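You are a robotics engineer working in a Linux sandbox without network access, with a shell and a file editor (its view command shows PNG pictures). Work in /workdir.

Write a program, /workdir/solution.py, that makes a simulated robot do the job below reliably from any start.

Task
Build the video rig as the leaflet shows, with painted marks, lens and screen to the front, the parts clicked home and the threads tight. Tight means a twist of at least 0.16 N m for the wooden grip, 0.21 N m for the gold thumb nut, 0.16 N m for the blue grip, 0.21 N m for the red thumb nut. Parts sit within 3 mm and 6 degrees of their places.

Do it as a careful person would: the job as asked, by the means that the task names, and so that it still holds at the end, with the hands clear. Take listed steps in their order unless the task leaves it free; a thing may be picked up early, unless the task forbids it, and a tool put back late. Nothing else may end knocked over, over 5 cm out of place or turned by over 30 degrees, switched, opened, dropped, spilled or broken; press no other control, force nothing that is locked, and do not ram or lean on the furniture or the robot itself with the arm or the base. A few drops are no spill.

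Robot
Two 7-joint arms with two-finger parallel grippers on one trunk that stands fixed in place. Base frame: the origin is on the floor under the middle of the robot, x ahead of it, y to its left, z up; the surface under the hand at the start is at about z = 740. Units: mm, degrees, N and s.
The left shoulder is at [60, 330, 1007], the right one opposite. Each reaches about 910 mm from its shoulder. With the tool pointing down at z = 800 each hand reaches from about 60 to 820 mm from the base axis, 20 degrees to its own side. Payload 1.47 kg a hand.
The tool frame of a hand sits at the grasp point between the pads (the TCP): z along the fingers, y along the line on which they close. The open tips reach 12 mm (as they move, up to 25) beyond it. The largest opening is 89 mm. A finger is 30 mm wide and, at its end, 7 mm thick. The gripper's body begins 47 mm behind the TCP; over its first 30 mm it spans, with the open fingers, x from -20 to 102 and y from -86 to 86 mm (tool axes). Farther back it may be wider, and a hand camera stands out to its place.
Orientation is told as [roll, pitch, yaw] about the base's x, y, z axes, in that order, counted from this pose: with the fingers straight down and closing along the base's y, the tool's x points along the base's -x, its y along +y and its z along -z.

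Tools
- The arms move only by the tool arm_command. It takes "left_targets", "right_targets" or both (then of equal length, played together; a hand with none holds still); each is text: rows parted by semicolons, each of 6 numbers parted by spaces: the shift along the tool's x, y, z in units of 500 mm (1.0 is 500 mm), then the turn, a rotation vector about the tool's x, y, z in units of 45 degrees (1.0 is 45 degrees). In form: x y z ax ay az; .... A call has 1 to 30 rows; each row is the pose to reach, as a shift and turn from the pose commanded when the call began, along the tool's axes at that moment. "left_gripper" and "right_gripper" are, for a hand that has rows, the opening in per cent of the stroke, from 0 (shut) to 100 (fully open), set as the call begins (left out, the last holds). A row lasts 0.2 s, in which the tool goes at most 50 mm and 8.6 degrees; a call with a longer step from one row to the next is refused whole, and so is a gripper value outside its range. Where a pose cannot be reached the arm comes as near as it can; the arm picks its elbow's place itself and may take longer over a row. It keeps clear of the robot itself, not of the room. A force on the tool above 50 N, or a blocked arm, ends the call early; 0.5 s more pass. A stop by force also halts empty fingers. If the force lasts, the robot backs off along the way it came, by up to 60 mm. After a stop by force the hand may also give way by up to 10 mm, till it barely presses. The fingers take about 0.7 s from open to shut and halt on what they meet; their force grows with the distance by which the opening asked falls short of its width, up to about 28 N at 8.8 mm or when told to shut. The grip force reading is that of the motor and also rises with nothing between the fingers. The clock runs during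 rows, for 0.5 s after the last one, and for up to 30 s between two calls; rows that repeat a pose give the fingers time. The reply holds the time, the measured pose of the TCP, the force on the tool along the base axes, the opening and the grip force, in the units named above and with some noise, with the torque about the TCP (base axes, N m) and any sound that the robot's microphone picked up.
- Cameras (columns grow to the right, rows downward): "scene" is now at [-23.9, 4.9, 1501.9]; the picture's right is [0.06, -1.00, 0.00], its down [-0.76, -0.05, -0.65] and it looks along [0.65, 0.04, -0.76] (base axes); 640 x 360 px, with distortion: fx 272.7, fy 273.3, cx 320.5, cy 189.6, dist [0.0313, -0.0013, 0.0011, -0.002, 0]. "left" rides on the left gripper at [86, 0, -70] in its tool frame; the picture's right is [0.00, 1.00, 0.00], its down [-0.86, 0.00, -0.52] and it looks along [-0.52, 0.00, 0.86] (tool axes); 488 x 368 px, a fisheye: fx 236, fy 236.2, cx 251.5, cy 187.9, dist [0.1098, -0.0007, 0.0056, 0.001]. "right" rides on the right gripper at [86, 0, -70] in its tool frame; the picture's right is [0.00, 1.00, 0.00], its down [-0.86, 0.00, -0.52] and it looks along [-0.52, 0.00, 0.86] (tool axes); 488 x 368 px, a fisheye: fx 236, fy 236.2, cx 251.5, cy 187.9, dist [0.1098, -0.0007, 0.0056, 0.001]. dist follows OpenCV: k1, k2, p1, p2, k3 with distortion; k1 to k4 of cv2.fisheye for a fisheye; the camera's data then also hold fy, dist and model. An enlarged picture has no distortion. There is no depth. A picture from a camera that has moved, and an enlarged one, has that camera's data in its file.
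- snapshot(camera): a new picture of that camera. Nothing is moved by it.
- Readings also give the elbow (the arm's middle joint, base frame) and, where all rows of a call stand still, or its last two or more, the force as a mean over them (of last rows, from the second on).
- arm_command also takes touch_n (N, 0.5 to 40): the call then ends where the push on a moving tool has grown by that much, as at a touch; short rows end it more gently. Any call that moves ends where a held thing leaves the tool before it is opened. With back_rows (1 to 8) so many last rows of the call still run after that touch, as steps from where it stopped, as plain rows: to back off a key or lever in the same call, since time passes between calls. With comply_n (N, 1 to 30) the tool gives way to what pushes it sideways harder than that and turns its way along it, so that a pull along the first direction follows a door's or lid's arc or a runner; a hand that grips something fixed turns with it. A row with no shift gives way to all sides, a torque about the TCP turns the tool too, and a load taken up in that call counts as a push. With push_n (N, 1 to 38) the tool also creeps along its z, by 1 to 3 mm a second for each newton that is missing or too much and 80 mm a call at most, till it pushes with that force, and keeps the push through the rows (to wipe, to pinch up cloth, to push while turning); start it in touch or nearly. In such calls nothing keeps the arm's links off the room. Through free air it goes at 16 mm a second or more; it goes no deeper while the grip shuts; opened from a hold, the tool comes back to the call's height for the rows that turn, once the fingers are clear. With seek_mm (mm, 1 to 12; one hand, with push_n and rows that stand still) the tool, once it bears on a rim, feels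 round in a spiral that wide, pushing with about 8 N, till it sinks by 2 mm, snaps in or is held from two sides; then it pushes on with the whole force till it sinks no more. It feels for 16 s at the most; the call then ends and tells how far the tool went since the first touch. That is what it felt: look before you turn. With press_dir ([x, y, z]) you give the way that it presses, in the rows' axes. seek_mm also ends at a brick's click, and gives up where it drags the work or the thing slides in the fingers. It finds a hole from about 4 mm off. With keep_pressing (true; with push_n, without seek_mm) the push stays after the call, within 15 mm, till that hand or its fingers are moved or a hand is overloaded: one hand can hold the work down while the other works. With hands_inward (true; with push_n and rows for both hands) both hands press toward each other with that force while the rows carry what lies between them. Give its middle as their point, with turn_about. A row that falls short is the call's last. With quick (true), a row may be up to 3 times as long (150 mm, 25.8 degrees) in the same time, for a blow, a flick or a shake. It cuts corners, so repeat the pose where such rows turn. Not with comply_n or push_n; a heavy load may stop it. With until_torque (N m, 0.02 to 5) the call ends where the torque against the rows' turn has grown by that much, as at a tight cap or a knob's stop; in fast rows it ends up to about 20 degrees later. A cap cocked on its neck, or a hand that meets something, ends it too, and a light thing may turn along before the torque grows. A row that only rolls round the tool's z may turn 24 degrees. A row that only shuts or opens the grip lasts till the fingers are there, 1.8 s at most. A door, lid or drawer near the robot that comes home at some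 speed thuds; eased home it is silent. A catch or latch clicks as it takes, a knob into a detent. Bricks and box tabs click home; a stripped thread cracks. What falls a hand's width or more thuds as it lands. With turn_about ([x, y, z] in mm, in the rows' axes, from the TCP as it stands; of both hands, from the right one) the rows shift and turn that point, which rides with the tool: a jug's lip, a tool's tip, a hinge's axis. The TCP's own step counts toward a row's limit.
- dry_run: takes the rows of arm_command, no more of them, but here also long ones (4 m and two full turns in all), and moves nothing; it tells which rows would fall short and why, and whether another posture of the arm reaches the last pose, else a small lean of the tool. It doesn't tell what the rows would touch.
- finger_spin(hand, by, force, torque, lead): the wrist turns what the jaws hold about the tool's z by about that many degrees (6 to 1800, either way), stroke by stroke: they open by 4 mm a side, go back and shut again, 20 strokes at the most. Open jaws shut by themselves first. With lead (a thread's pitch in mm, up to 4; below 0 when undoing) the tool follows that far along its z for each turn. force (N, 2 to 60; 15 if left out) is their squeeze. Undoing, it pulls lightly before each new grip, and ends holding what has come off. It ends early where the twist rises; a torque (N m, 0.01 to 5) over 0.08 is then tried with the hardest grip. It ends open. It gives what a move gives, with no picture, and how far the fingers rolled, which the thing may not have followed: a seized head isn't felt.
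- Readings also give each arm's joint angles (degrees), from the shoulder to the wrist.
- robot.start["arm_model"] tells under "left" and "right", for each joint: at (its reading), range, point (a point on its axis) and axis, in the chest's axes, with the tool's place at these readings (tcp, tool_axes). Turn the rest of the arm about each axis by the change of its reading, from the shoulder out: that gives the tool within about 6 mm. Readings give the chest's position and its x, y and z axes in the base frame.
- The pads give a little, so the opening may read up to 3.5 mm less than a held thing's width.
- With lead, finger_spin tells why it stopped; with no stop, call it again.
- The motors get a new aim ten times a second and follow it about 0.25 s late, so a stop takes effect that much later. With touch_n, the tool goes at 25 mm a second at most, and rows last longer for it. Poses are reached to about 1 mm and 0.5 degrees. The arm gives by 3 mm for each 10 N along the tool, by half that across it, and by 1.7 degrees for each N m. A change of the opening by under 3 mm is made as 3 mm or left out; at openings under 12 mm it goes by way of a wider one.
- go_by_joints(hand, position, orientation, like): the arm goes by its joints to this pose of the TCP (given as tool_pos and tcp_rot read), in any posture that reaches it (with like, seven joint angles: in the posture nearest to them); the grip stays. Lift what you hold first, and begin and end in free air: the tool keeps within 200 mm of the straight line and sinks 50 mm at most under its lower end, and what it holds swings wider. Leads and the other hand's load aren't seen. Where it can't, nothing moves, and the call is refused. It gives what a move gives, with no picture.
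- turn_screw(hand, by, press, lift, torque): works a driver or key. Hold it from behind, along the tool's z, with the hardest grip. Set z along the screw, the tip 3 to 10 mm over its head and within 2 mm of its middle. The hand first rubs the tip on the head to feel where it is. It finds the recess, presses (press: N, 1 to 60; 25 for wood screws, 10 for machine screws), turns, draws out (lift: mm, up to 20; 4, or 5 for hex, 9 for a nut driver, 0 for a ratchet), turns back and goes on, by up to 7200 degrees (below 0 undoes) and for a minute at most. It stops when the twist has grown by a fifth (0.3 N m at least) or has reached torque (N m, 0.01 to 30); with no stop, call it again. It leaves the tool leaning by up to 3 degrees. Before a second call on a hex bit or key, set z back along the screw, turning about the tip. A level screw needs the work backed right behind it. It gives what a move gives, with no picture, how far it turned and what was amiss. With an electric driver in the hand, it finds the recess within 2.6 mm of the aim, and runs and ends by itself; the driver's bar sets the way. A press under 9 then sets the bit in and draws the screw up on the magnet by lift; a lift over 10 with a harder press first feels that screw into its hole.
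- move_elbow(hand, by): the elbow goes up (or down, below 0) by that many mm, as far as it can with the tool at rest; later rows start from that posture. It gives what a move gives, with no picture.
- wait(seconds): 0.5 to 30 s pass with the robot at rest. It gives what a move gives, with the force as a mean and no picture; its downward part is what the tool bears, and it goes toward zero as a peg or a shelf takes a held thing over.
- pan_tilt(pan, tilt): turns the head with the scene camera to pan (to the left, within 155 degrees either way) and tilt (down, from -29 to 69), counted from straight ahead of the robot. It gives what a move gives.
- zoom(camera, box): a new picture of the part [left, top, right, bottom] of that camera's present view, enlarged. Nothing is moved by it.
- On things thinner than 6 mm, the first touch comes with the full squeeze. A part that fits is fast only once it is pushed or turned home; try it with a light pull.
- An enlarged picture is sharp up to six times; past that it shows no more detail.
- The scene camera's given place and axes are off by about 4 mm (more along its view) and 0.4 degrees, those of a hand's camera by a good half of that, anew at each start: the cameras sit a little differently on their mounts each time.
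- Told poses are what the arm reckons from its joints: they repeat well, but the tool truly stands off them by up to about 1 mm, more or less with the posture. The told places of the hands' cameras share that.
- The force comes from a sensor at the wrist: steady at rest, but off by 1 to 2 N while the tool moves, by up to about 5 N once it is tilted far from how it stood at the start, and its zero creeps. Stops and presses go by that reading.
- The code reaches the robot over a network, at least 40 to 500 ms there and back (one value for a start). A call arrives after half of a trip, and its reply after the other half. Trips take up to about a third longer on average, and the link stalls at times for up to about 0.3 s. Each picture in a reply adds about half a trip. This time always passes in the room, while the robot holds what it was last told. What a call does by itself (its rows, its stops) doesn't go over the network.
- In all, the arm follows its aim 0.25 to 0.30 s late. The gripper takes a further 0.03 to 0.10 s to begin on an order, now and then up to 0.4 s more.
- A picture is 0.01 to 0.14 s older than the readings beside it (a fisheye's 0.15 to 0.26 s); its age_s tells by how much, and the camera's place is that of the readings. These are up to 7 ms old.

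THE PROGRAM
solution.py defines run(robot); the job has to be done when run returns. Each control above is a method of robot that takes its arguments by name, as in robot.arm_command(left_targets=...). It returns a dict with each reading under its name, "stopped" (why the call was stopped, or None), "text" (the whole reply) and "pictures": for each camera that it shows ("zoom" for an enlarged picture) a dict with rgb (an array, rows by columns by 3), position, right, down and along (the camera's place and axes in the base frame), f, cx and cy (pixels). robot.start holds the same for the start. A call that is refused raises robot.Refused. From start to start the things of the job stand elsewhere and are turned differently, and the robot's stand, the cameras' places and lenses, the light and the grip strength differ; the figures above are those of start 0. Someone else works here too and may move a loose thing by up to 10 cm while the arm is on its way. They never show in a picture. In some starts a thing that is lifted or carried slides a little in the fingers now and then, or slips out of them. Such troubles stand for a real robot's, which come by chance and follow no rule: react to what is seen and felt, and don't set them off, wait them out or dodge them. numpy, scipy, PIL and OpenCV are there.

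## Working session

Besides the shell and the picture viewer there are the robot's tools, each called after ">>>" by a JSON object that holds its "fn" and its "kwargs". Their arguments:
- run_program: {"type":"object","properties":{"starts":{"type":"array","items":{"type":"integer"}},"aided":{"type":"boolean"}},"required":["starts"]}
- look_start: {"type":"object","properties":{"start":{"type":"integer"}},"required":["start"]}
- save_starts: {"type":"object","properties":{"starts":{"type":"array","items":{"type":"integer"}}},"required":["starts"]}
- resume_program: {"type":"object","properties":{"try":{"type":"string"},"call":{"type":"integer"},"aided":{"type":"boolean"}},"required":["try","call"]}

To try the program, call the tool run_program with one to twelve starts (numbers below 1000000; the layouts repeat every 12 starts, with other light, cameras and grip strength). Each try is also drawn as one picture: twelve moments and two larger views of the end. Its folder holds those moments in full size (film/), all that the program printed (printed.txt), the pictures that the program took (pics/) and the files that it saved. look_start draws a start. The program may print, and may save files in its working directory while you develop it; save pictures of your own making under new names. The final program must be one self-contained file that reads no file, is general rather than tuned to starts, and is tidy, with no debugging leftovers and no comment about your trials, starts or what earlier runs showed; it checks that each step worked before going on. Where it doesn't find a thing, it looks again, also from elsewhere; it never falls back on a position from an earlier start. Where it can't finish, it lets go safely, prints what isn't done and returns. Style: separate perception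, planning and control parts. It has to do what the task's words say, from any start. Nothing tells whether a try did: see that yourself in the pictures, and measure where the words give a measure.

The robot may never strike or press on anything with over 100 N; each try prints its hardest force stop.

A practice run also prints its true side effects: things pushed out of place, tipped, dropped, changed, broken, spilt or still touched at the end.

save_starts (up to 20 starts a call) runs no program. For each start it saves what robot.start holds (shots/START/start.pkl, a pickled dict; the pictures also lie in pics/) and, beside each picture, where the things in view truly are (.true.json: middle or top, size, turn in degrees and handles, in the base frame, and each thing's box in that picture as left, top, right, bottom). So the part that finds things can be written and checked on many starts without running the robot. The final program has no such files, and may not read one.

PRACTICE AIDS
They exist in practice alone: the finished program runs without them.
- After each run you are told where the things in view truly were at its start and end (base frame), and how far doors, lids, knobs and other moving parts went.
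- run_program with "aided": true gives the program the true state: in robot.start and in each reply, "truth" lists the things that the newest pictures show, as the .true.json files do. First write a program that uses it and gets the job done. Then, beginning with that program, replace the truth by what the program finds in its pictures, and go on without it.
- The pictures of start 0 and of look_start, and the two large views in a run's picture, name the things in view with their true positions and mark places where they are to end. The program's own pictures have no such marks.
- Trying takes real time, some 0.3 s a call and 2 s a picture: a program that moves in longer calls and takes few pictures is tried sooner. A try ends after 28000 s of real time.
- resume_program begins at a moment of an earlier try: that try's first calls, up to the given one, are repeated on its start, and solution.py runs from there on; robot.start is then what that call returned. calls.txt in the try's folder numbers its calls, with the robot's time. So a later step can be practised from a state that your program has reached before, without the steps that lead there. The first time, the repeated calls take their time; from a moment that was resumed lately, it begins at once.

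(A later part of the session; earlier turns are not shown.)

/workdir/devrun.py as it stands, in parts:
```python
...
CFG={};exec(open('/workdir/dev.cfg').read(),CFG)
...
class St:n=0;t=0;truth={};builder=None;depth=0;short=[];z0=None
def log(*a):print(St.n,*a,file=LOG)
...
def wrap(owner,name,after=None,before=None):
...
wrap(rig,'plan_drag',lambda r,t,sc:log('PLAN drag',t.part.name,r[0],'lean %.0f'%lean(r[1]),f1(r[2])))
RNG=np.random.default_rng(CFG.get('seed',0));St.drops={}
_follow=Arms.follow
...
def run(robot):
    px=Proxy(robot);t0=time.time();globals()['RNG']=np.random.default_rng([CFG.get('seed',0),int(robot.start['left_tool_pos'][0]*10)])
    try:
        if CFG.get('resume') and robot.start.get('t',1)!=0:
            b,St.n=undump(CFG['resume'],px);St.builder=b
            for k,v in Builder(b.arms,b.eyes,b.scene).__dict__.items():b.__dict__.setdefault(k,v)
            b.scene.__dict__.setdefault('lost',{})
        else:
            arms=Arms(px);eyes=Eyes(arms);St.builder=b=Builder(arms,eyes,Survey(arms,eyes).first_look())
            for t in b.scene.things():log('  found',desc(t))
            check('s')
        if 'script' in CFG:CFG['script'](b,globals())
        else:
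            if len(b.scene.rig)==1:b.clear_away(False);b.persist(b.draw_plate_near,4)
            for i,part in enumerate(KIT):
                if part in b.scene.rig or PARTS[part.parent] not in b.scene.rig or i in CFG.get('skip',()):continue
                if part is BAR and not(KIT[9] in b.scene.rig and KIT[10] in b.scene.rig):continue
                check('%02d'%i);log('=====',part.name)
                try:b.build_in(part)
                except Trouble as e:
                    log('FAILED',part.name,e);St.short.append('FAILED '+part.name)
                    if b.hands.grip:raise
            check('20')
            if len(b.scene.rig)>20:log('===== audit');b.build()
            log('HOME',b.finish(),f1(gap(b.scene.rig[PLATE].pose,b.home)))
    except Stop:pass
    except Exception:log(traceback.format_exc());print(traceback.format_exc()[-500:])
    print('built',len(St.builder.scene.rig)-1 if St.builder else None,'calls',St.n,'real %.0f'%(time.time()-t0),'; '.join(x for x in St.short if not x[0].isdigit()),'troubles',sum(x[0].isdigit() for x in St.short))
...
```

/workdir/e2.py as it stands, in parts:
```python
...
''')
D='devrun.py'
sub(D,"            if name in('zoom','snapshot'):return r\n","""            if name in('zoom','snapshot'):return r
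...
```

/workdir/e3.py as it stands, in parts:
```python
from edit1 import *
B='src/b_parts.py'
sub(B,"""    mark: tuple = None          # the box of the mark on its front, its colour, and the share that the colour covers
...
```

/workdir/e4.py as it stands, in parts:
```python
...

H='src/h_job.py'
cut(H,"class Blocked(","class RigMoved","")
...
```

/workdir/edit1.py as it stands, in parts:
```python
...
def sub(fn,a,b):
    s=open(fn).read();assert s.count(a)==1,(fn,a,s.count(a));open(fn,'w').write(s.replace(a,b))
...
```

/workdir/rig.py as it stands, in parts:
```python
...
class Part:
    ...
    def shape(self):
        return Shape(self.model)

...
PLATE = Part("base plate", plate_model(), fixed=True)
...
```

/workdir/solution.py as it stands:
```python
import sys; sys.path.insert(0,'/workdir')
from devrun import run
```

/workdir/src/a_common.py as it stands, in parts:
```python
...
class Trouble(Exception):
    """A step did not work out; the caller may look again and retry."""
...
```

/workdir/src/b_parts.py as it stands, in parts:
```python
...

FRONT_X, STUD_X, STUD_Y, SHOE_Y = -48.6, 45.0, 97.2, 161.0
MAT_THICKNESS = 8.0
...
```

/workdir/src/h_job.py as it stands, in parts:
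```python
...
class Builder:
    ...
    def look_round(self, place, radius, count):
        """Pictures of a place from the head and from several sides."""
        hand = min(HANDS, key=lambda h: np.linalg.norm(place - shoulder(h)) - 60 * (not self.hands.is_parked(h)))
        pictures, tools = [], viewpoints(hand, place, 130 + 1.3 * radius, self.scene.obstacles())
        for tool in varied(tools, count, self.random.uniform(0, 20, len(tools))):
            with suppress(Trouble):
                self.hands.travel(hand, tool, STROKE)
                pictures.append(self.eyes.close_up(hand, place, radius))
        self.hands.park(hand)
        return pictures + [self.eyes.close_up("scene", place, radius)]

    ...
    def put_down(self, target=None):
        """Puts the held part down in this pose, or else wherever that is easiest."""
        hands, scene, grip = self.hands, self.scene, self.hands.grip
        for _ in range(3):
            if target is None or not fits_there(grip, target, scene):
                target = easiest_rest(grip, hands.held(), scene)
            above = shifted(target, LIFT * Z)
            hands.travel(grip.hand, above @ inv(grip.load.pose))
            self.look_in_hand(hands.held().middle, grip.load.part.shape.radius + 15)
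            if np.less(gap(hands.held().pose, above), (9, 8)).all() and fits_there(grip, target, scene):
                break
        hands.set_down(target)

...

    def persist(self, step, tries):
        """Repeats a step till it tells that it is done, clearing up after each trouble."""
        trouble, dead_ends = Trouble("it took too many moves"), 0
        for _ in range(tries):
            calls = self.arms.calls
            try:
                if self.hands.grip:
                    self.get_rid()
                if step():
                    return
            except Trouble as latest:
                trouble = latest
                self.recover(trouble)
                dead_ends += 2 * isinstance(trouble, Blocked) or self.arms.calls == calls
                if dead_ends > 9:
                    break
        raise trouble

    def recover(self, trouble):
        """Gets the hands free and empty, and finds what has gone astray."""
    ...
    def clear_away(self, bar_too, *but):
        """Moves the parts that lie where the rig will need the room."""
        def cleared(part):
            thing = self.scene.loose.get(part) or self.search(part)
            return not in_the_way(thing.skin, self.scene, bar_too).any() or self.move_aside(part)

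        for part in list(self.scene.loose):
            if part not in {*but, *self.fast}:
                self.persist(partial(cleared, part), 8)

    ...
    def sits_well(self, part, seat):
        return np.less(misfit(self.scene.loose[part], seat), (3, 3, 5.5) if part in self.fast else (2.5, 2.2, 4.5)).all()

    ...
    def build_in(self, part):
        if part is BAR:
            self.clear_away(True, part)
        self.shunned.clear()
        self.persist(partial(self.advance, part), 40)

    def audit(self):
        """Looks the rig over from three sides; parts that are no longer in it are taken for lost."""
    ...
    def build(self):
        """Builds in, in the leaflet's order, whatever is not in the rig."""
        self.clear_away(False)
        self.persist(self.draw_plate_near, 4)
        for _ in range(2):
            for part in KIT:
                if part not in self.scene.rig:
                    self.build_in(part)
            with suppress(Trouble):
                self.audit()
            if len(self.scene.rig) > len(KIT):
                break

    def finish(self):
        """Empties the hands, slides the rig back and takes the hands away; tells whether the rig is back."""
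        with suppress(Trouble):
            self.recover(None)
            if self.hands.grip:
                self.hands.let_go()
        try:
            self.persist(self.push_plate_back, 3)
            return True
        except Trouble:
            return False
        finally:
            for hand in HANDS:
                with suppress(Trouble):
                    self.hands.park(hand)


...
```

```bash
cd /workdir && p(){ awk -v a=$2 -v b=$3 '$1>=a && $1<=b' runs/$1/log.txt | grep -vE "^[0-9]+ +(rig|facing)" | cut -c1-165; echo; }; p 031_start33 695 705; p 031_start35 749 761; p 031_start44 252 265;  p 031_start44 318 329; p 031_start35 917 952; p 031_start40 144 157; p 031_start40 948 958
```

```text
695  atseat mic mount sup 0.91 col 0.94  None
695  pair seat-nominal (-0.5 -0.1 0.2) (-0.1 0.3 -0.1) held-seat (0.2 -1.7 -0.1) (-0.4 -0.1 -0.4)
695  INSPECT mic mount fast True (1.7 -0.1 0.5)
695 CHECKPOINT 15 t 1613 cpu 259
695 ===== LED light
695 PLAN LED light left y 75.4 lean 45/53 to (397.1 4.9 744.3) cost 7.0 centre (6.1 0.0 54.7)
697    l r19 gripper=97.1 (410.5 -232.4 816.4) (-0.1 44.8 89.9) F (2.4 1.0 -0.5)  w 86.3
699  recheck LED li (411.1 -299.4 761.3) up(1.00 0.00 0.00) yaw -90  moved(0.9) v2/0
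700    l r1  (411.0 -248.2 802.5) (-0.1 44.8 89.9) F (2.6 0.8 -0.2)  w 86.3
701    l r8 touch_n=4 (411.2 -274.9 776.0) (-0.1 45.3 89.9) F (2.6 0.4 -0.2)  w 86.3
702    l r1 gripper=73.5 (411.3 -274.9 776.4) (-0.1 45.3 89.9) F (2.6 0.4 0.4)  w 76.0
703    l r4 touch_n=7.3 (411.6 -274.5 804.7) (-0.1 45.2 89.9) F (2.5 0.2 -1.0)  w 76.0
705    l r19  (377.4 -19.7 823.1) (-39.8 -37.2 146.4) F (0.5 -0.2 2.9)  w 65.2 stopped in row 19 (left hand): the held thing left the tool; the commanded pose is now
705 TROUBLE in go : it slipped out of the fingers

749  atseat mic mount sup 0.93 col 0.94  None
749  pair seat-nominal (-0.0 -1.0 0.4) (-0.1 0.3 0.2) held-seat (0.2 -1.5 -0.3) (-0.2 -1.0 -0.7)
749  INSPECT mic mount fast True (1.5 -0.3 1.3)
749 CHECKPOINT 15 t 1850 cpu 272
749 ===== LED light
749 PLAN LED light right y 75.4 lean 30/30 to (366.9 89.3 764.9) cost 11.5 centre (8.2 0.0 43.1)
751    l r21  (298.4 619.0 1059.0) (0.2 -0.2 -129.5) F (0.8 1.5 -0.3)  w 64.0
753    r r20 gripper=97.1 (818.5 -290.4 832.3) (0.7 30.4 164.5) F (-0.4 -0.1 -0.1)  w 86.1
755  recheck LED li (857.5 -300.9 763.7) up(1.00 -0.03 -0.01) yaw -15  moved(2.2) v6/4
756    r r1  (829.0 -292.2 815.0) (1.5 30.6 165.7) F (-0.5 -0.3 0.1)  w 86.1
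757    r r8 touch_n=4 (847.3 -297.6 782.2) (1.5 30.6 165.7) F (-0.7 0.0 0.2)  w 86.1
758    r r1 gripper=73.5 (847.3 -297.1 782.7) (1.6 30.2 165.8) F (-0.3 0.3 1.4)  w 76.4
759    r r4 touch_n=7.3 (846.9 -296.7 810.2) (1.6 30.1 165.8) F (-0.8 -0.6 -1.1)  w 76.4
761    r r30  (845.6 -295.8 987.7) (1.5 30.5 165.7) F (-0.3 0.0 -0.1)  w 65.1 heard: thud stopped in row 6 (right hand): the held thing left the tool; the commanded 
761 TROUBLE in go : it slipped out of the fingers

252    l r1 gripper=61.5 (320.5 0.1 770.5) (-0.2 -3.1 179.7) F (-0.1 0.6 0.1)  w 54.9
253    l r5  (323.4 -0.1 830.3) (-0.2 -3.0 179.7) F (-0.5 0.7 -0.3)  w 54.9
253 PLAN orange battery right y 29.7 lean 30/60 to (320.0 0.0 740.6) cost 8.6 centre (4.4 0.0 39.7)
255    l r18  (301.8 621.3 1059.3) (0.0 0.0 -130.3) F (0.0 0.4 -0.1)  w 54.9
257    r r23 gripper=45.7 (320.0 57.8 823.1) (-0.4 -29.9 -89.8) F (0.1 0.7 0.8)  w 40.8
259  recheck orange (320.6 0.5 747.8) up(-1.00 0.00 0.00) yaw 90 err(-0.4 0.5 0.8) moved(0.8) v2/0
260    r r1  (320.4 47.1 806.0) (0.4 -29.7 -90.1) F (0.8 0.1 0.8)  w 40.8
261    r r8 touch_n=4 (321.4 28.0 771.6) (-0.3 -29.9 -90.4) F (0.1 0.1 1.0)  w 40.8
262    r r1 gripper=22.1 (321.2 28.3 772.1) (-0.2 -30.2 -90.4) F (0.5 0.4 1.3)  w 30.0
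263    r r4 touch_n=5.4 (321.8 27.6 799.9) (-0.3 -30.1 -90.4) F (0.5 0.5 0.5)  w 30.0
265    r r20  (331.3 -20.7 818.3) (-0.1 59.5 -60.4) F (0.3 0.2 0.9)  w 19.6 stopped in row 20 (right hand): the held thing left the tool; the commanded pose is now t
265 TROUBLE in go : it slipped out of the fingers

318    r r25  (298.8 -619.4 1060.1) (0.0 0.2 129.8) F (0.5 0.1 0.8)  w 40.8
320    l r18 gripper=28.8 (320.6 -0.4 860.0) (0.2 0.1 179.9) F (-0.7 0.7 -0.4)  w 26.0
322  recheck orange (320.2 1.9 762.4) up(-0.00 -0.00 1.00) yaw -90 err(0.2 0.9 0.4) moved(1.9) v2/0
323    l r1  (320.0 2.3 837.0) (-0.3 0.1 -179.6) F (-0.4 0.4 -0.1)  w 26.0
324    l r8 touch_n=4 (320.1 1.8 801.0) (0.0 -0.2 -179.7) F (-0.1 0.8 -0.7)  w 26.0
325    l r1  (320.4 1.9 800.4) (0.0 -0.2 -179.7) F (-0.2 0.8 -0.2)  w 26.0
326    l r1 gripper=5.2 (320.4 2.0 800.4) (0.0 -0.2 -179.6) F (-0.1 1.1 0.0)  w 14.8
327    l r4 touch_n=5.4 (320.4 2.6 827.3) (0.0 -0.2 -179.7) F (-0.8 0.9 -0.6)  w 14.8
329    l r19  (641.3 66.9 940.7) (-0.3 0.0 89.8) F (-0.2 0.7 -0.2)  w 4.0 heard: thud stopped in row 18 (left hand): the held thing left the tool; the commanded pose
329 TROUBLE in go : it slipped out of the fingers

917  atseat diffuser sup 0.94 col 0.99 err(-0.5 -0.8 0.8) [918.0, 980.0]
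917  pair seat-nominal (-0.6 -0.8 0.8) (-0.0 -0.3 0.1) held-seat (-0.5 -0.1 2.0) (0.1 -0.3 -0.2)
917  INSPECT diffuser fast False (0.6 2.0 0.3)
917 CHECKPOINT 18 t 2169 cpu 312
917 ===== teal battery
919    r r20  (300.0 -620.3 1062.2) (-0.1 0.1 130.1) F (0.0 -0.8 0.0)  w 28.9
921    r r24 gripper=100.0 (694.9 -332.6 872.6) (11.6 21.4 -65.0) F (-0.7 -0.5 0.6)  w 88.8
923    r r4  (744.4 -295.6 848.5) (20.9 17.8 -43.3) F (-0.6 -0.5 0.6)  w 88.8
925  recheck teal b (720.7 -221.8 754.8) up(1.00 -0.00 0.00) yaw 155  moved(1.8) v5/3
925 PLAN teal battery right y 39.5 lean 0/0 to (338.1 39.4 746.8) cost 11.4 centre (2.2 0.0 23.8)
927    r r24  (349.1 -583.8 1037.6) (-2.6 -1.3 150.2) F (-0.2 -0.6 0.0)  w 88.8
929    r r4  (299.7 -620.3 1061.6) (0.0 0.0 129.9) F (-0.3 -0.5 0.1)  w 88.8
931    r r17 gripper=56.7 (720.4 -221.5 834.9) (0.2 0.0 155.2) F (-0.2 -0.9 -0.1)  w 50.8
933  recheck teal b (718.6 -222.5 755.0) up(1.00 -0.00 -0.00) yaw 154  moved(2.2) v7/5
934    r r1  (718.3 -221.9 814.3) (-0.3 -0.3 154.2) F (-0.2 -0.7 -0.4)  w 50.8
935    r r8 touch_n=4 (719.4 -222.6 787.4) (0.1 0.0 153.7) F (-0.2 -1.3 1.4)  w 50.8 touch8
935 TROUBLE in take : the fingers met something on their way in
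936    r r4  (718.3 -222.3 831.9) (0.2 -0.1 153.7) F (-0.2 -0.6 -0.2)  w 50.8
936 PLAN teal battery right y 39.5 lean 0/0 to (338.1 39.4 746.8) cost 12.0 centre (2.2 0.0 10.2)
938    r r17  (298.5 -620.3 1058.4) (-0.3 0.2 130.0) F (-0.1 -0.7 0.0)  w 50.8
940    r r20 gripper=56.7 (702.8 -214.2 835.1) (0.0 -0.1 153.7) F (-0.4 -0.8 0.1)  w 50.8
942  recheck NONE 
942  recheck teal b (731.1 -181.2 770.0) up(-0.43 -0.84 0.34) yaw 117  moved(45.7) v2/7
942 PLAN teal battery right z 47.5 lean 27/45 to (680.0 -216.2 767.3) cost 12.2 centre (2.2 -12.9 23.8)
944    r r19  (302.3 -621.5 1060.0) (0.1 0.0 130.3) F (-0.2 -0.6 0.1)  w 50.8
946    r r20 gripper=65.7 (743.9 -219.6 849.0) (-21.0 16.8 -125.2) F (-0.5 -0.9 0.6)  w 58.9
948  recheck teal b (729.4 -172.4 755.0) up(1.00 -0.00 -0.00) yaw 153  moved(17.5) v4/2
948 PLAN teal battery right z 47.5 lean 15/15 to (338.1 39.4 746.8) cost 12.0 centre (-3.5 -10.3 23.8)
950    r r20  (301.8 -621.8 1060.1) (0.0 0.0 130.2) F (-0.1 -0.5 0.1)  w 58.9
950 TROUBLE in go : there is no clear way for the hand
951    r go_b  (300.0 -620.1 1060.7) (0.2 0.2 130.2) F (0.1 -0.6 0.1)  w 58.9
951 TROUBLE in go : there is no clear way for the hand
951 PLAN teal battery right y 39.5 lean 0/0 to (338.1 39.4 746.8) cost 12.6 centre (3.7 0.0 37.2)

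144  atseat filter holder sup 0.79 col 0.99 err(-0.5 0.6 -0.3) [761.0, 839.0]
144  pair seat-nominal (0.2 -0.0 -0.8) (-0.0 -0.4 -0.0) held-seat (-0.5 -0.0 0.8) (-0.2 0.3 -0.1)
144  INSPECT filter holder fast True (0.5 0.8 0.3)
144 CHECKPOINT 01 t 266 cpu 109
144 ===== release plate
146    l r28 gripper=100.0 (530.3 178.6 853.1) (-27.7 -28.6 32.5) F (0.1 -0.5 0.7)  w 88.8
148  recheck releas (600.2 150.0 757.5) up(-0.00 0.00 1.00) yaw -0 err(0.2 0.0 -0.5) moved(0.5) v7/5
148 PLAN release plate left x 41.6 lean 0/0 final cost 2.6 centre (0.0 0.0 10.0)
150    l r14 gripper=59.1 (599.5 150.2 838.5) (0.2 0.0 89.7) F (0.0 -0.3 0.4)  w 52.9
152  recheck releas (599.9 150.4 757.3) up(-0.00 -0.00 1.00) yaw -0 err(-0.1 0.4 -0.7) moved(0.5) v7/7
153    l r1  (600.4 150.5 816.8) (0.1 0.0 90.2) F (0.2 -0.5 0.5)  w 52.9
154    l r8 touch_n=4 (599.0 150.9 778.7) (0.1 -0.1 89.7) F (0.2 -0.2 0.5)  w 52.9
155    l r1  (600.8 149.9 778.3) (0.1 0.5 90.2) F (0.2 -0.2 0.1)  w 52.9
156    l r1 gripper=35.5 (600.8 150.0 778.3) (0.1 0.5 90.2) F (0.1 -0.3 0.2)  w 31.9
157    l r1 gripper=51.6 (600.8 150.0 778.3) (0.1 0.5 90.2) F (0.2 -0.3 0.3)  w 45.9
157 TROUBLE in take : the fingers did not find it as thick as it is

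948    r r9 touch_n=2.5 (394.8 -209.6 769.1) (0.1 -1.3 -89.8) F (0.0 1.2 1.6)  w 40.0 touch6
949    r r1 gripper=56.7 (394.8 -209.6 769.1) (0.1 -1.4 -89.8) F (0.1 1.3 1.4)  w 50.1
950    r r5  (394.1 -208.9 828.8) (0.2 -1.3 -89.8) F (0.1 1.2 1.5)  w 50.1
950 PLAN teal battery left y 39.5 lean 60/30 final cost 7.8 centre (-2.8 0.0 44.7)
952    r r19  (302.0 -620.3 1060.2) (0.0 -0.1 130.2) F (0.2 1.2 1.4)  w 50.1
954    l r29 gripper=56.7 (394.7 -122.3 798.1) (0.3 60.2 90.4) F (-0.4 -1.3 0.5)  w 50.4
956  recheck teal b (394.5 -209.8 747.8) up(1.00 -0.00 0.00) yaw -90  moved(0.8) v2/0
957    l r1  (394.9 -141.7 787.1) (-0.7 59.7 89.1) F (0.0 -1.9 1.0)  w 50.4
958    l r8 touch_n=4 (395.9 -164.4 775.2) (1.4 59.7 90.8) F (-0.5 -1.5 0.5)  w 50.4 left hand out of reach, approached as far as the arm can: row 7 (row 7: joint 1,
958 TROUBLE in take : the fingers met something on their way in
```

```bash
cd /workdir && cat > /tmp/e.py <<'E'
from edit1 import *
sub('src/b_parts.py','97.2, 161.0','97.2, 160.0')
sub('src/h_job.py','(3, 3, 5.5) if part in self.fast','(4.5, 3, 5.5) if part in self.fast')
E
PYTHONPATH=. python3 /tmp/e.py && python3 build.py; ls runs/031_start40/pics | tail -12; ls runs/031_start33/pics | tail -12
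```

```text
3357 lines
987_zoom.json
987_zoom.png
988_zoom.json
988_zoom.png
994_zoom.json
994_zoom.png
995_zoom.json
995_zoom.png
998_zoom.json
998_zoom.png
999_zoom.json
999_zoom.png
975_zoom.json
975_zoom.png
977_zoom.json
977_zoom.png
978_zoom.json
978_zoom.png
990_zoom.json
990_zoom.png
991_zoom.json
991_zoom.png
994_zoom.json
994_zoom.png
```

```bash
cd /workdir && cat > fin.py <<'E'
"""fin.py RUN... : the audit pictures (three before the final pushes) of each run, one row a run"""
import sys,glob,json,cv2,numpy as np,re
rows=[]
for r in sys.argv[1:]:
    fs=sorted(glob.glob('runs/%s/pics/*_zoom.png'%r),key=lambda f:int(f.split('/')[-1].split('_')[0]))
    n=[int(f.split('/')[-1].split('_')[0]) for f in fs]
    ims=[]
    for f in fs[-12:-9]+fs[-3:-2]:
        im=cv2.imread(f);im=(255*(im/255.)**.7).astype(np.uint8);s=400/im.shape[0];im=cv2.resize(im,None,fx=s,fy=s,interpolation=cv2.INTER_AREA)
        if im.shape[1]>460:c=im.shape[1]//2;im=im[:,c-230:c+230].copy()
        cv2.putText(im,r[-7:]+' '+f.split('/')[-1][:4],(4,14),0,.45,(0,255,255));ims.append(im)
    rows.append(np.hstack(ims))
W=max(r.shape[1] for r in rows)
cv2.imwrite('v/a.jpg',np.vstack([np.pad(r,((0,0),(0,W-r.shape[1]),(0,0))) for r in rows]))
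E
python3 fin.py 031_start33 031_start35 031_start40 031_start44
```

```text
(no output)
```

View /workdir/v/a.jpg

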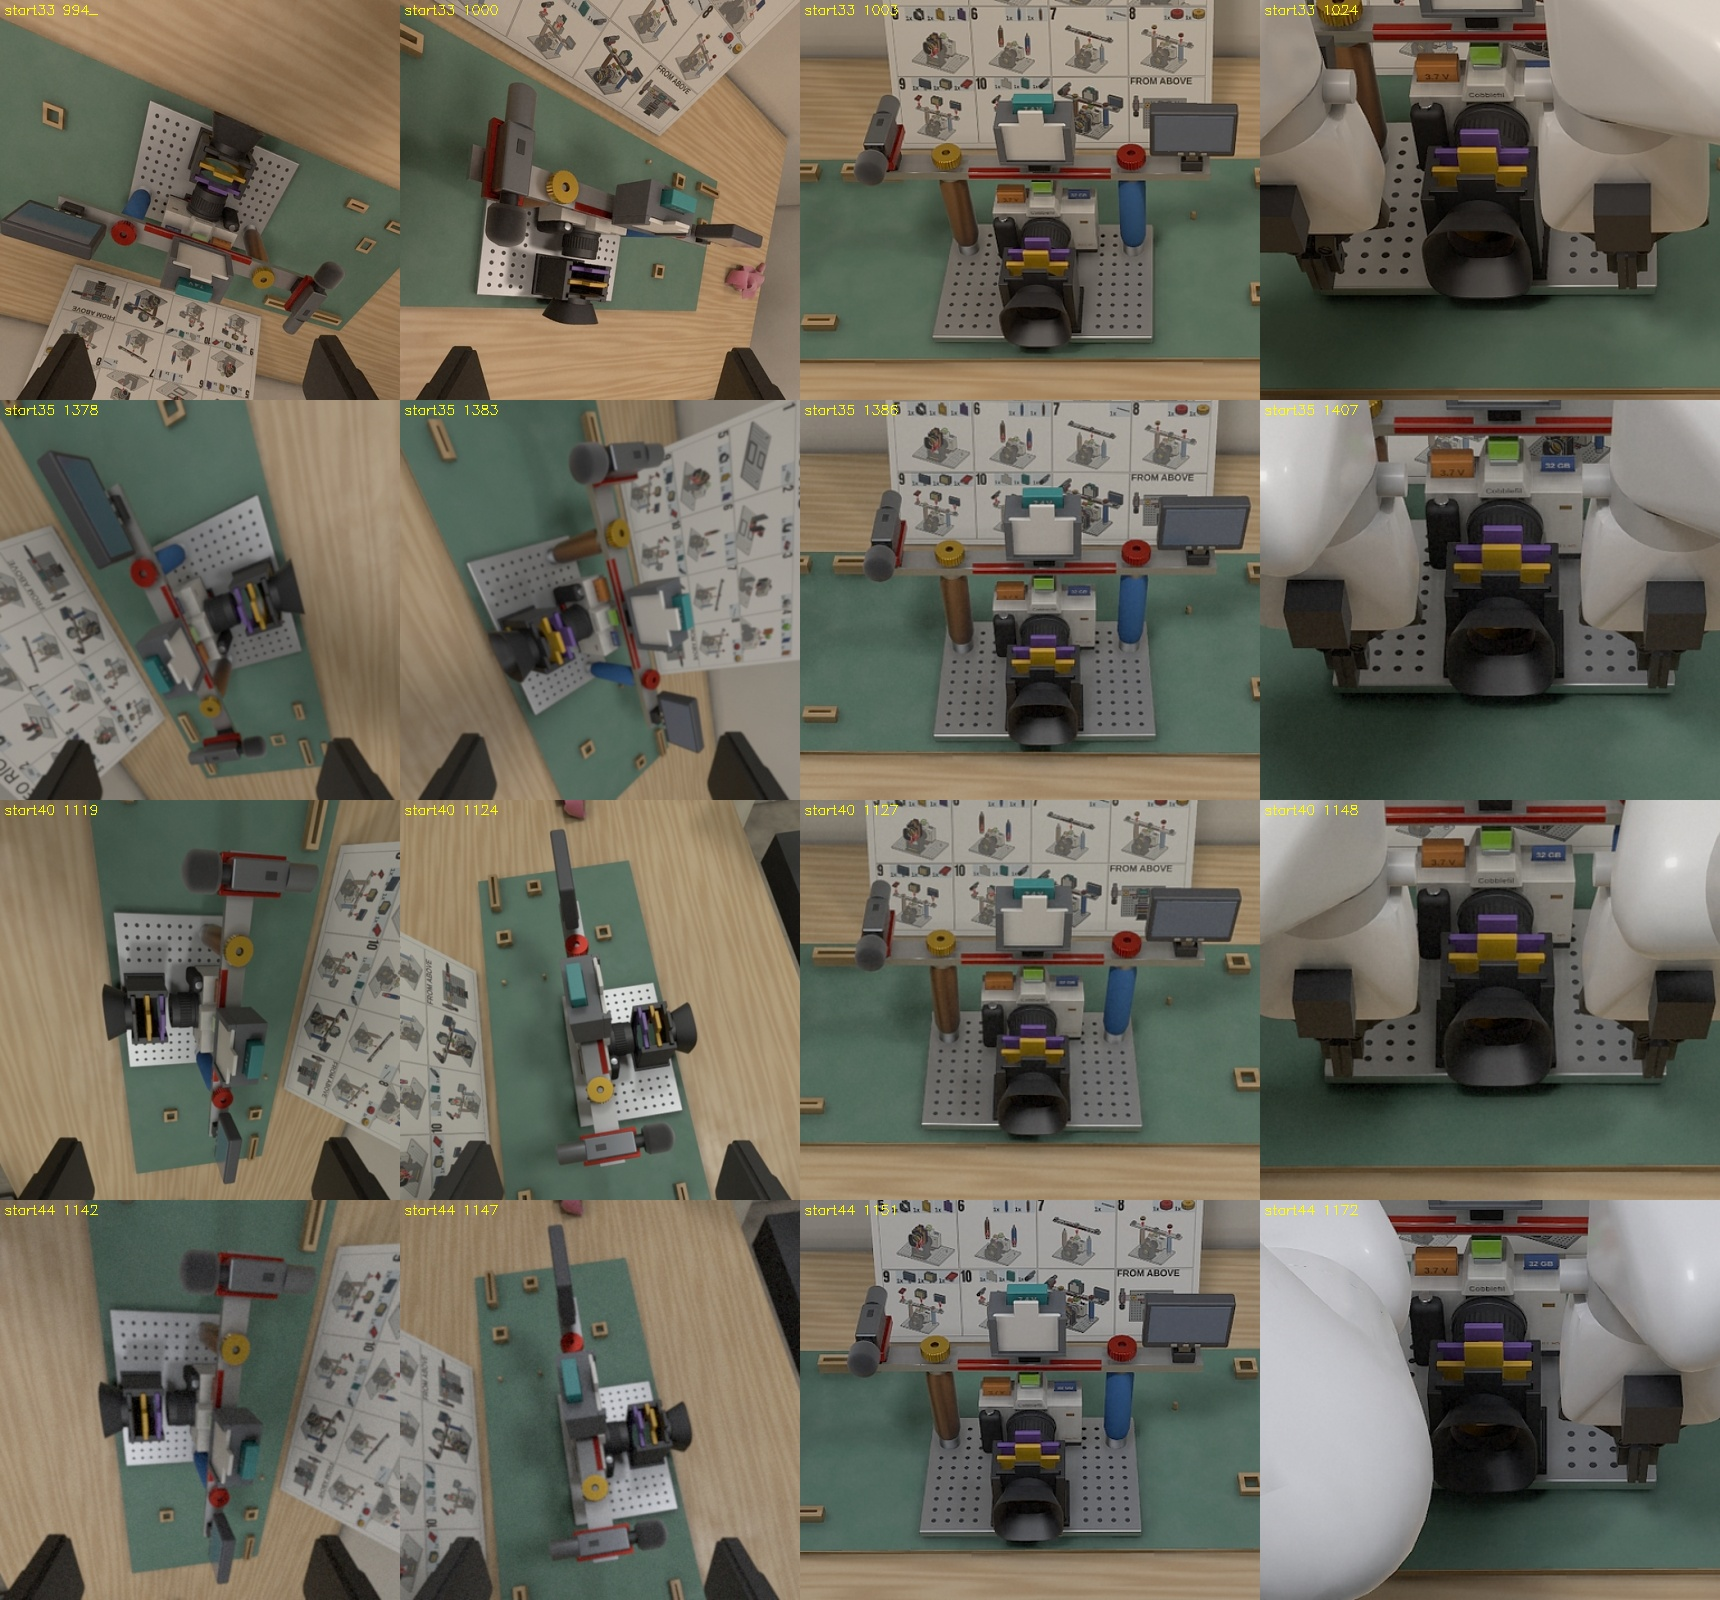

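```bash
cd /workdir && cat src/a_common.py | head -130; cat src/c_robot.py
```

```text
"""Builds the video rig of the leaflet with two arms.

The file has five parts: geometry and part models, perception, planning, control, and the job itself.
Units are mm, N and degrees; a pose is a 4 x 4 matrix. Every part's own frame is the base frame as the
part sits in the finished rig: the front is -x, and z = 0 is its lowest face.
"""
import copy
import itertools
import os
import re
from contextlib import suppress
from dataclasses import dataclass, field, replace
from functools import cached_property, lru_cache, partial

os.environ.setdefault("OPENBLAS_NUM_THREADS", "1")

import cv2
import numpy as np
from scipy.optimize import least_squares
from scipy.spatial import ConvexHull, cKDTree
from scipy.spatial.transform import Rotation

cv2.setNumThreads(1)

X, Y, Z = np.eye(3)
HANDS = ("left", "right")


class Trouble(Exception):
    """A step did not work out; the caller may look again and retry."""


# ======================================================================================================
# Geometry
# ======================================================================================================

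def unit(v):
    v = np.asarray(v, float)
    return v / np.maximum(np.linalg.norm(v, axis=-1, keepdims=True), 1e-12)


def rot(vector):
    """Rotation matrices from rotation vectors in degrees."""
    return Rotation.from_rotvec(np.array(vector, float), degrees=True).as_matrix()


def rotvec(R):
    return Rotation.from_matrix(R).as_rotvec(degrees=True)


def pose(p=(0, 0, 0), R=np.eye(3)):
    p, R = np.asarray(p, float), np.asarray(R, float)
    T = np.zeros(np.broadcast_shapes(p.shape[:-1], R.shape[:-2]) + (4, 4))
    T[..., :3, :3], T[..., :3, 3], T[..., 3, 3] = R, p, 1
    return T


def inv(T):
    R = np.swapaxes(T[..., :3, :3], -1, -2)
    return pose(-(R @ T[..., :3, 3:])[..., 0], R)


def apply(T, points):
    return np.asarray(points) @ np.swapaxes(T[..., :3, :3], -1, -2) + (T[:3, 3] if T.ndim == 2 else T[..., None, :3, 3])


def shifted(T, by):
    return pose(by) @ T


def turned(T, vector, about):
    """The pose turned by rotation vectors (base axes) about a point."""
    R = rot(vector)
    return pose(about - (R @ np.asarray(about)[..., None])[..., 0], R) @ T


def gap(A, B):
    """Distance and angle between two poses."""
    cosine = (np.einsum("...ij,...ij", A[..., :3, :3], B[..., :3, :3]) - 1) / 2
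    return np.linalg.norm(A[..., :3, 3] - B[..., :3, 3], axis=-1), np.degrees(np.arccos(np.clip(cosine, -1, 1)))


def angle(a, b):
    return np.degrees(np.arccos(np.clip(np.sum(unit(a) * unit(b), -1), -1, 1)))


def aligning(a, b):
    """The smallest rotation vector that takes direction a to direction b."""
    axis = np.cross(unit(a), unit(b))
    if np.linalg.norm(axis) < 1e-6:
        axis = np.cross(a, np.eye(3)[np.argmin(np.abs(a))])
    return unit(axis) * angle(a, b)


def between(A, B, shares):
    shares = np.asarray(shares, float)[:, None]
    return pose(A[:3, 3] + shares * (B[:3, 3] - A[:3, 3]), A[:3, :3] @ rot(shares * rotvec(A[:3, :3].T @ B[:3, :3])))


def frame_along(direction):
    """A rotation whose z is the direction."""
    return rot(aligning(Z, direction))


def sphere(count):
    """Evenly spread directions."""
    k = np.arange(count) + 0.5
    z, a = 1 - 2 * k / count, k * np.pi * (3 - 5 ** 0.5)
    return np.c_[np.sqrt(1 - z * z) * np.cos(a), np.sqrt(1 - z * z) * np.sin(a), z]


def thinned(items, count):
    return items[np.linspace(0, len(items) - 1, count).astype(int)]


def box(xs, ys, zs, colour):
    return [(np.array(list(itertools.product(xs, ys, zs)), float), colour)]


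def span(size, middle=0.0):
    return middle - size / 2, middle + size / 2


def barrel(axis, middle, rings, colour, sides=24):
    """A convex body of revolution; rings are (place along the axis, radius)."""
    a = np.arange(sides) * 2 * np.pi / sides
    points = [np.insert(np.c_[np.cos(a), np.sin(a)] * r + middle, axis, s, axis=1) for s, r in rings]
    return [(np.vstack(points), colour)]




# ======================================================================================================
# The robot's build
# ======================================================================================================

DOWN = np.diag([-1.0, 1.0, -1.0])       # the tool's axes at roll, pitch and yaw 0
SIDE = {"left": 1, "right": -1}
OTHER = {"left": "right", "right": "left"}
STROKE = 89.0
ARM_LENGTH, HAND_LENGTH, WRIST_OFFSET = 648.8, 247.0, 76.0
HAND_CAMERA = pose((86, 0, -70), np.array([[0, 1, 0], [-0.8555, 0, -0.5178], [-0.5178, 0, 0.8555]]).T)


def shoulder(hand):
    return np.array([60.0, 330.0 * SIDE[hand], 1007.0])


def upright_tool(position, yaw):
    """The tool pointing straight down."""
    return pose(position, rot(np.multiply.outer(yaw, Z)) @ DOWN)


def lean(T):
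    return angle(T[..., :3, 2], -Z)


def posture(hand, T):
    """For tool poses: how much farther the arm could stretch, the roll of its last joint, and its wrist."""
    away = np.einsum("...ji,...j", T[..., :3, :3], T[..., :3, 3] - shoulder(hand))
    radial = np.hypot(away[..., 0], away[..., 1])
    slack = ARM_LENGTH - np.hypot(away[..., 2] - HAND_LENGTH, radial - WRIST_OFFSET)
    local = -WRIST_OFFSET * unit(away * [1, 1, 0]) - HAND_LENGTH * Z
    wrist = T[..., :3, 3] + np.einsum("...ij,...j", T[..., :3, :3], local)
    return slack, np.degrees(np.arctan2(away[..., 1], away[..., 0])), wrist


def reaches(hand, T, slack=12.0, roll=152.0):
    spare, turn, wrist = posture(hand, T)
    apart = np.linalg.norm((wrist - shoulder(OTHER[hand]))[..., :2], axis=-1) > 245 + slack
    apart &= (wrist[..., 0] > 130) | (np.abs(wrist[..., 1]) > 400)
    return (spare > slack) & (spare < 400) & (np.abs(turn) < roll) & (wrist[..., 2] > 880) & (lean(T) < 92) & apart


def fingertip(opening):
    """How far the fingertips reach beyond the tool's origin."""
    return 25.3 - 55 * (1 - np.sqrt(1 - ((np.minimum(opening, STROKE) / 2 - 9) / 55) ** 2))


def finger_boxes(opening):
    """The fingers and the palm as boxes (low and high corner) in the half y > 0 of the tool's frame."""
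    tip, half, knee = fingertip(opening), opening / 2, 51 + 0.42 * opening
    return np.array([[(-15, half, tip - 40), (15, half + 6.5, tip)],
                     [(-7.5, half, tip - 40), (7.5, half + 12.5, tip - 8.5)],
                     [(-14, half + 1.5, tip - 60), (14, half + 16, tip - 38)],
                     [(-14, -1, -62), (14, half + 2, tip - 58)],
                     [(-8, half + 12, -90), (8, (half + 16 + knee) / 2, tip - 48)],
                     [(-8, half + 12, -90), (8, knee, -32 - 0.3 * opening)],
                     [(-22, -1, -150), (22, 52, -45)]])


def hand_boxes(opening):
    """The whole hand with its camera and flange."""
    return np.vstack([finger_boxes(opening),
                      [[(-37, -1, -150), (37, 52, -75)], [(-57, -1, -118), (-30, 22, -80)], [(70, -1, -100), (112, 15, -60)],
                       [(30, -1, -122), (86, 15, -85)], [(-42, -1, -290), (42, 42, -150)]]])
```

```bash
cd /workdir && cat > /tmp/e.py <<'E'
from edit1 import *
sub('src/a_common.py','''    """A step did not work out; the caller may look again and retry."""
''','''    """A step did not work out; the caller may look again and retry."""


SETBACKS = Trouble, ValueError, LookupError, cv2.error      # a fit that breaks down on odd pictures is retried too
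''')
h='src/h_job.py'
sub(h,'''    def persist(self, step, tries):
        """Repeats a step till it tells that it is done, clearing up after each trouble."""
        trouble, dead_ends = Trouble("it took too many moves"), 0
''','''    def persist(self, part, step, tries):
        """Repeats a step with a part till it tells that it is done, clearing up after each setback."""
        dead_ends = 0
''')
sub(h,'''            except Trouble as latest:
                trouble = latest
                self.recover(trouble)
''','''            except SETBACKS as trouble:
                print(f"Setback with the {part.name}: {trouble}.")
                self.recover(trouble)
''')
sub(h,'''                    break
        raise trouble
''','''                    break
        raise Trouble(f"no headway with the {part.name}")
''')
sub(h,'''        for _ in range(3):
            with suppress(Trouble):
                if hands.grip:''','''        for _ in range(3):
            with suppress(*SETBACKS):
                if hands.grip:''')
sub(h,'''        with suppress(Trouble):
            if isinstance(trouble, RigMoved):''','''        with suppress(*SETBACKS):
            if isinstance(trouble, RigMoved):''')
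sub(h,'self.persist(partial(cleared, part), 8)','self.persist(part, partial(cleared, part), 8)')
sub(h,'self.persist(partial(self.advance, part), 40)','self.persist(part, partial(self.advance, part), 40)')
sub(h,'self.persist(self.draw_plate_near, 4)','self.persist(PLATE, self.draw_plate_near, 4)')
sub(h,'self.persist(self.push_plate_back, 3)','self.persist(PLATE, self.push_plate_back, 3)')
sub(h,'''            with suppress(Trouble):
                self.audit()''','''            with suppress(*SETBACKS):
                self.audit()''')
sub(h,'''        with suppress(Trouble):
            return Survey''','''        with suppress(*SETBACKS):
            return Survey''')
sub('devrun.py','b.persist(b.draw_plate_near,4)','b.persist(PLATE,b.draw_plate_near,4)')
sub('devrun.py',"RNG=np.random.default_rng(CFG.get('seed',0));","wrap(Builder,'recover',None,lambda s,t:t is None or isinstance(t,Trouble) or (log('TROUBLE Error',traceback.format_exc()),St.short.append('ERROR')))\nrig.print=lambda *a:None\nRNG=np.random.default_rng(CFG.get('seed',0));")
E
PYTHONPATH=. python3 /tmp/e.py && python3 build.py s && python3 -c "
import solution; print('ok')" && python3 -m pyflakes solution.py 2>&1 | head; awk 'length>135' solution.py | wc -l; grep -n "suppress(Trouble)" solution.py
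```

```text
3360 lines
ok
python3.13: No module named pyflakes
4
2489:            with suppress(Trouble):
2856:            with suppress(Trouble):
3322:        with suppress(Trouble):
3333:                with suppress(Trouble):
```

>>> {"fn": "run_program", "kwargs": {"starts": [48,49,50,51]}}

```text
start 48: the program ran to its end; ended at 2213 s after 1082 calls; force stops 0; side effects: none; picture: runs/032_start48/film.png
truly, at the start (base frame, mm): rig base plate middle [695.0, 30.0, 760.0], turned -90.0 degrees; yellow filter middle [780.0, 380.0, 794.0], turned -90.0 degrees; purple filter middle [780.0, 270.0, 794.0], turned -90.0 degrees; lens hood middle [486.0, 397.0, 786.0], turned 67.0 degrees; top bar middle [525.0, 30.0, 759.0], turned -90.0 degrees; white diffuser middle [780.0, -345.0, 779.0], turned -90.0 degrees; release plate middle [600.0, 200.0, 758.0], turned -90.0 degrees; white camera middle [670.0, 255.0, 791.0], turned -90.0 degrees; orange battery middle [601.0, 404.0, 755.0], turned 99.0 degrees; memory card middle [540.0, 280.0, 764.0], turned -90.0 degrees; bubble level middle [404.0, 264.0, 751.0], turned 101.0 degrees; filter holder middle [717.0, 389.0, 774.0], turned -86.0 degrees; wooden grip middle [780.0, -140.0, 821.0], turned -90.0 degrees; gold thumb nut middle [634.0, -222.0, 755.0], turned 169.0 degrees; blue grip middle [705.0, -140.0, 821.0], turned -90.0 degrees; red thumb nut middle [421.0, -131.0, 747.0], turned -100.0 degrees
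truly, at the end (base frame, mm): rig base plate middle [690.0, 30.0, 760.0], turned -90.0 degrees; yellow filter middle [640.0, 31.0, 815.0], turned -90.0 degrees; purple filter middle [658.0, 30.0, 815.0], turned -90.0 degrees; lens hood middle [604.0, 30.0, 812.0], turned -90.0 degrees; top bar middle [735.0, 29.0, 898.0], turned -90.0 degrees; white diffuser middle [719.0, 29.0, 949.0], turned -91.0 degrees; release plate middle [735.0, 30.0, 771.0], turned -90.0 degrees; white camera middle [715.0, 30.0, 818.0], turned -91.0 degrees; orange battery middle [740.0, 67.0, 833.0], turned 90.0 degrees; memory card middle [739.0, -8.0, 837.0], turned -90.0 degrees; bubble level middle [735.0, 30.0, 867.0], turned 90.0 degrees; filter holder middle [641.0, 30.0, 800.0], turned -90.0 degrees; wooden grip middle [736.0, 127.0, 834.0], turned 81.0 degrees; gold thumb nut middle [736.0, 127.0, 904.0], turned -1.0 degrees; blue grip middle [735.0, -67.0, 834.0], turned 21.0 degrees; red thumb nut middle [735.0, -67.0, 904.0], turned -38.0 degrees
Setback with the yellow filter: it slipped out of the fingers.
Setback with the mic mount: it cannot be lined up in this grasp.
The rig is built.

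start 49: the program ran to its end; ended at 2510 s after 1172 calls; force stops 0; side effects: none; picture: runs/032_start49/film.png
truly, at the start (base frame, mm): rig base plate middle [695.0, 30.0, 760.0], turned -90.0 degrees; yellow filter middle [780.0, 380.0, 794.0], turned -90.0 degrees; purple filter middle [780.0, 270.0, 794.0], turned -90.0 degrees; lens hood middle [469.0, 364.0, 774.0], turned 67.0 degrees; top bar middle [501.0, 25.0, 759.0], turned 81.0 degrees; white diffuser middle [780.0, -345.0, 779.0], turned -90.0 degrees; release plate middle [600.0, 200.0, 758.0], turned -90.0 degrees; white camera middle [696.0, 268.0, 791.0], turned -90.0 degrees; orange battery middle [508.0, 329.0, 755.0], turned -174.0 degrees; memory card middle [540.0, 280.0, 764.0], turned -90.0 degrees; bubble level middle [597.0, 297.0, 759.0], turned -39.0 degrees; filter holder middle [646.0, 395.0, 774.0], turned -77.0 degrees; wooden grip middle [734.0, -169.0, 763.0], turned 93.0 degrees; gold thumb nut middle [633.0, -221.0, 755.0], turned 176.0 degrees; blue grip middle [708.0, -111.0, 763.0], turned 95.0 degrees; red thumb nut middle [489.0, -258.0, 752.0], turned -10.0 degrees
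truly, at the end (base frame, mm): rig base plate middle [692.0, 32.0, 760.0], turned -90.0 degrees; yellow filter middle [641.0, 32.0, 815.0], turned -89.0 degrees; purple filter middle [659.0, 32.0, 815.0], turned -89.0 degrees; lens hood middle [606.0, 30.0, 812.0], turned -89.0 degrees; top bar middle [737.0, 31.0, 898.0], turned -90.0 degrees; white diffuser middle [720.0, 31.0, 949.0], turned -90.0 degrees; release plate middle [737.0, 32.0, 771.0], turned -90.0 degrees; white camera middle [717.0, 32.0, 818.0], turned -90.0 degrees; orange battery middle [741.0, 69.0, 833.0], turned -89.0 degrees; memory card middle [741.0, -6.0, 837.0], turned -90.0 degrees; bubble level middle [737.0, 32.0, 867.0], turned 0.0 degrees; filter holder middle [643.0, 31.0, 800.0], turned -89.0 degrees; wooden grip middle [737.0, 129.0, 834.0], turned -101.0 degrees; gold thumb nut middle [737.0, 129.0, 904.0], turned 9.0 degrees; blue grip middle [737.0, -65.0, 834.0], turned -156.0 degrees; red thumb nut middle [737.0, -65.0, 904.0], turned -62.0 degrees
Setback with the lens hood: it jams on its way in.
Setback with the gold thumb nut: it slipped out of the fingers.
Setback with the mic mount: it slipped out of the fingers.
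The rig is built.

start 50: the program ran to its end; ended at 2378 s after 1046 calls; force stops 1, the hardest at 50 N; side effects: none; picture: runs/032_start50/film.png
truly, at the start (base frame, mm): rig base plate middle [695.0, 30.0, 760.0], turned -90.0 degrees; yellow filter middle [780.0, 380.0, 794.0], turned -90.0 degrees; purple filter middle [780.0, 270.0, 794.0], turned -90.0 degrees; lens hood middle [532.0, 395.0, 791.0], turned -90.0 degrees; top bar middle [410.0, 44.0, 751.0], turned 86.0 degrees; white diffuser middle [780.0, -345.0, 779.0], turned -90.0 degrees; release plate middle [733.0, 358.0, 758.0], turned 66.0 degrees; white camera middle [632.0, 259.0, 791.0], turned 167.0 degrees; orange battery middle [387.0, 413.0, 747.0], turned 102.0 degrees; memory card middle [540.0, 280.0, 764.0], turned -90.0 degrees; bubble level middle [618.0, 406.0, 759.0], turned -96.0 degrees; filter holder middle [698.0, 458.0, 773.0], turned 4.0 degrees; wooden grip middle [746.0, -133.0, 821.0], turned 52.0 degrees; gold thumb nut middle [640.0, -262.0, 755.0], turned 29.0 degrees; blue grip middle [694.0, -120.0, 763.0], turned 111.0 degrees; red thumb nut middle [603.0, -150.0, 755.0], turned -70.0 degrees
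truly, at the end (base frame, mm): rig base plate middle [691.0, 31.0, 760.0], turned -90.0 degrees; yellow filter middle [641.0, 31.0, 815.0], turned -90.0 degrees; purple filter middle [659.0, 31.0, 815.0], turned -90.0 degrees; lens hood middle [605.0, 32.0, 812.0], turned -90.0 degrees; top bar middle [736.0, 31.0, 898.0], turned -90.0 degrees; white diffuser middle [719.0, 32.0, 949.0], turned -90.0 degrees; release plate middle [736.0, 31.0, 771.0], turned -90.0 degrees; white camera middle [716.0, 31.0, 818.0], turned -90.0 degrees; orange battery middle [740.0, 68.0, 833.0], turned 90.0 degrees; memory card middle [740.0, -7.0, 837.0], turned -90.0 degrees; bubble level middle [736.0, 31.0, 867.0], turned -90.0 degrees; filter holder middle [642.0, 31.0, 800.0], turned -90.0 degrees; wooden grip middle [736.0, 128.0, 834.0], turned -122.0 degrees; gold thumb nut middle [736.0, 128.0, 904.0], turned 170.0 degrees; blue grip middle [736.0, -66.0, 834.0], turned -14.0 degrees; red thumb nut middle [736.0, -66.0, 904.0], turned -11.0 degrees
The rig is built.

start 51: the program ran to its end; ended at 1943 s after 892 calls; force stops 0; side effects: none; picture: runs/032_start51/film.png
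truly, at the start (base frame, mm): rig base plate middle [695.0, 80.0, 760.0], turned -90.0 degrees; yellow filter middle [780.0, 430.0, 794.0], turned -90.0 degrees; purple filter middle [780.0, 320.0, 794.0], turned -90.0 degrees; lens hood middle [602.0, 467.0, 788.0], turned 114.0 degrees; top bar middle [464.0, 128.0, 756.0], turned 98.0 degrees; white diffuser middle [780.0, -295.0, 779.0], turned -90.0 degrees; release plate middle [600.0, 250.0, 758.0], turned -90.0 degrees; white camera middle [670.0, 305.0, 791.0], turned -90.0 degrees; orange battery middle [567.0, 378.0, 755.0], turned 6.0 degrees; memory card middle [540.0, 330.0, 764.0], turned -90.0 degrees; bubble level middle [395.0, 341.0, 751.0], turned -158.0 degrees; filter holder middle [690.0, 445.0, 787.0], turned -90.0 degrees; wooden grip middle [780.0, -90.0, 821.0], turned -90.0 degrees; gold thumb nut middle [635.0, -85.0, 755.0], turned -90.0 degrees; blue grip middle [705.0, -90.0, 821.0], turned -90.0 degrees; red thumb nut middle [521.0, -133.0, 755.0], turned 23.0 degrees
truly, at the end (base frame, mm): rig base plate middle [691.0, 81.0, 760.0], turned -90.0 degrees; yellow filter middle [641.0, 81.0, 815.0], turned -90.0 degrees; purple filter middle [659.0, 81.0, 815.0], turned -90.0 degrees; lens hood middle [605.0, 81.0, 812.0], turned -90.0 degrees; top bar middle [735.0, 80.0, 898.0], turned -90.0 degrees; white diffuser middle [718.0, 80.0, 949.0], turned -91.0 degrees; release plate middle [736.0, 81.0, 771.0], turned -90.0 degrees; white camera middle [716.0, 81.0, 818.0], turned -90.0 degrees; orange battery middle [740.0, 118.0, 833.0], turned -91.0 degrees; memory card middle [740.0, 43.0, 837.0], turned -90.0 degrees; bubble level middle [736.0, 81.0, 867.0], turned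 180.0 degrees; filter holder middle [642.0, 80.0, 800.0], turned -90.0 degrees; wooden grip middle [736.0, 178.0, 834.0], turned 72.0 degrees; gold thumb nut middle [736.0, 178.0, 904.0], turned 8.0 degrees; blue grip middle [736.0, -16.0, 834.0], turned 15.0 degrees; red thumb nut middle [736.0, -16.0, 904.0], turned 126.0 degrees
The rig is built.
```

```bash
cd /workdir && cp solution.py good_032.py && python3 fin.py 032_start48 032_start49 032_start50 032_start51; ls runs/032_start50; head -5 runs/032_start50/calls.txt | cut -c1-250; grep -n -i "torque\|spin" runs/032_start50/calls.txt | cut -c1-250 | head
```

```text
calls.txt
film
film.png
pics
printed.txt
solution.py
1 3.6 s go_by_joints
2 7.3 s go_by_joints
3 8.6 s pan_tilt
4 8.8 s snapshot
5 9.1 s zoom
535:535 1037.3 s finger_spin
536:536 1074.3 s finger_spin
583:583 1215.6 s finger_spin
584:584 1253.0 s finger_spin
696:696 1532.3 s finger_spin
697:697 1593.9 s finger_spin
698:698 1619.3 s finger_spin
728:728 1727.3 s finger_spin
729:729 1789.4 s finger_spin
730:730 1815.1 s finger_spin
```

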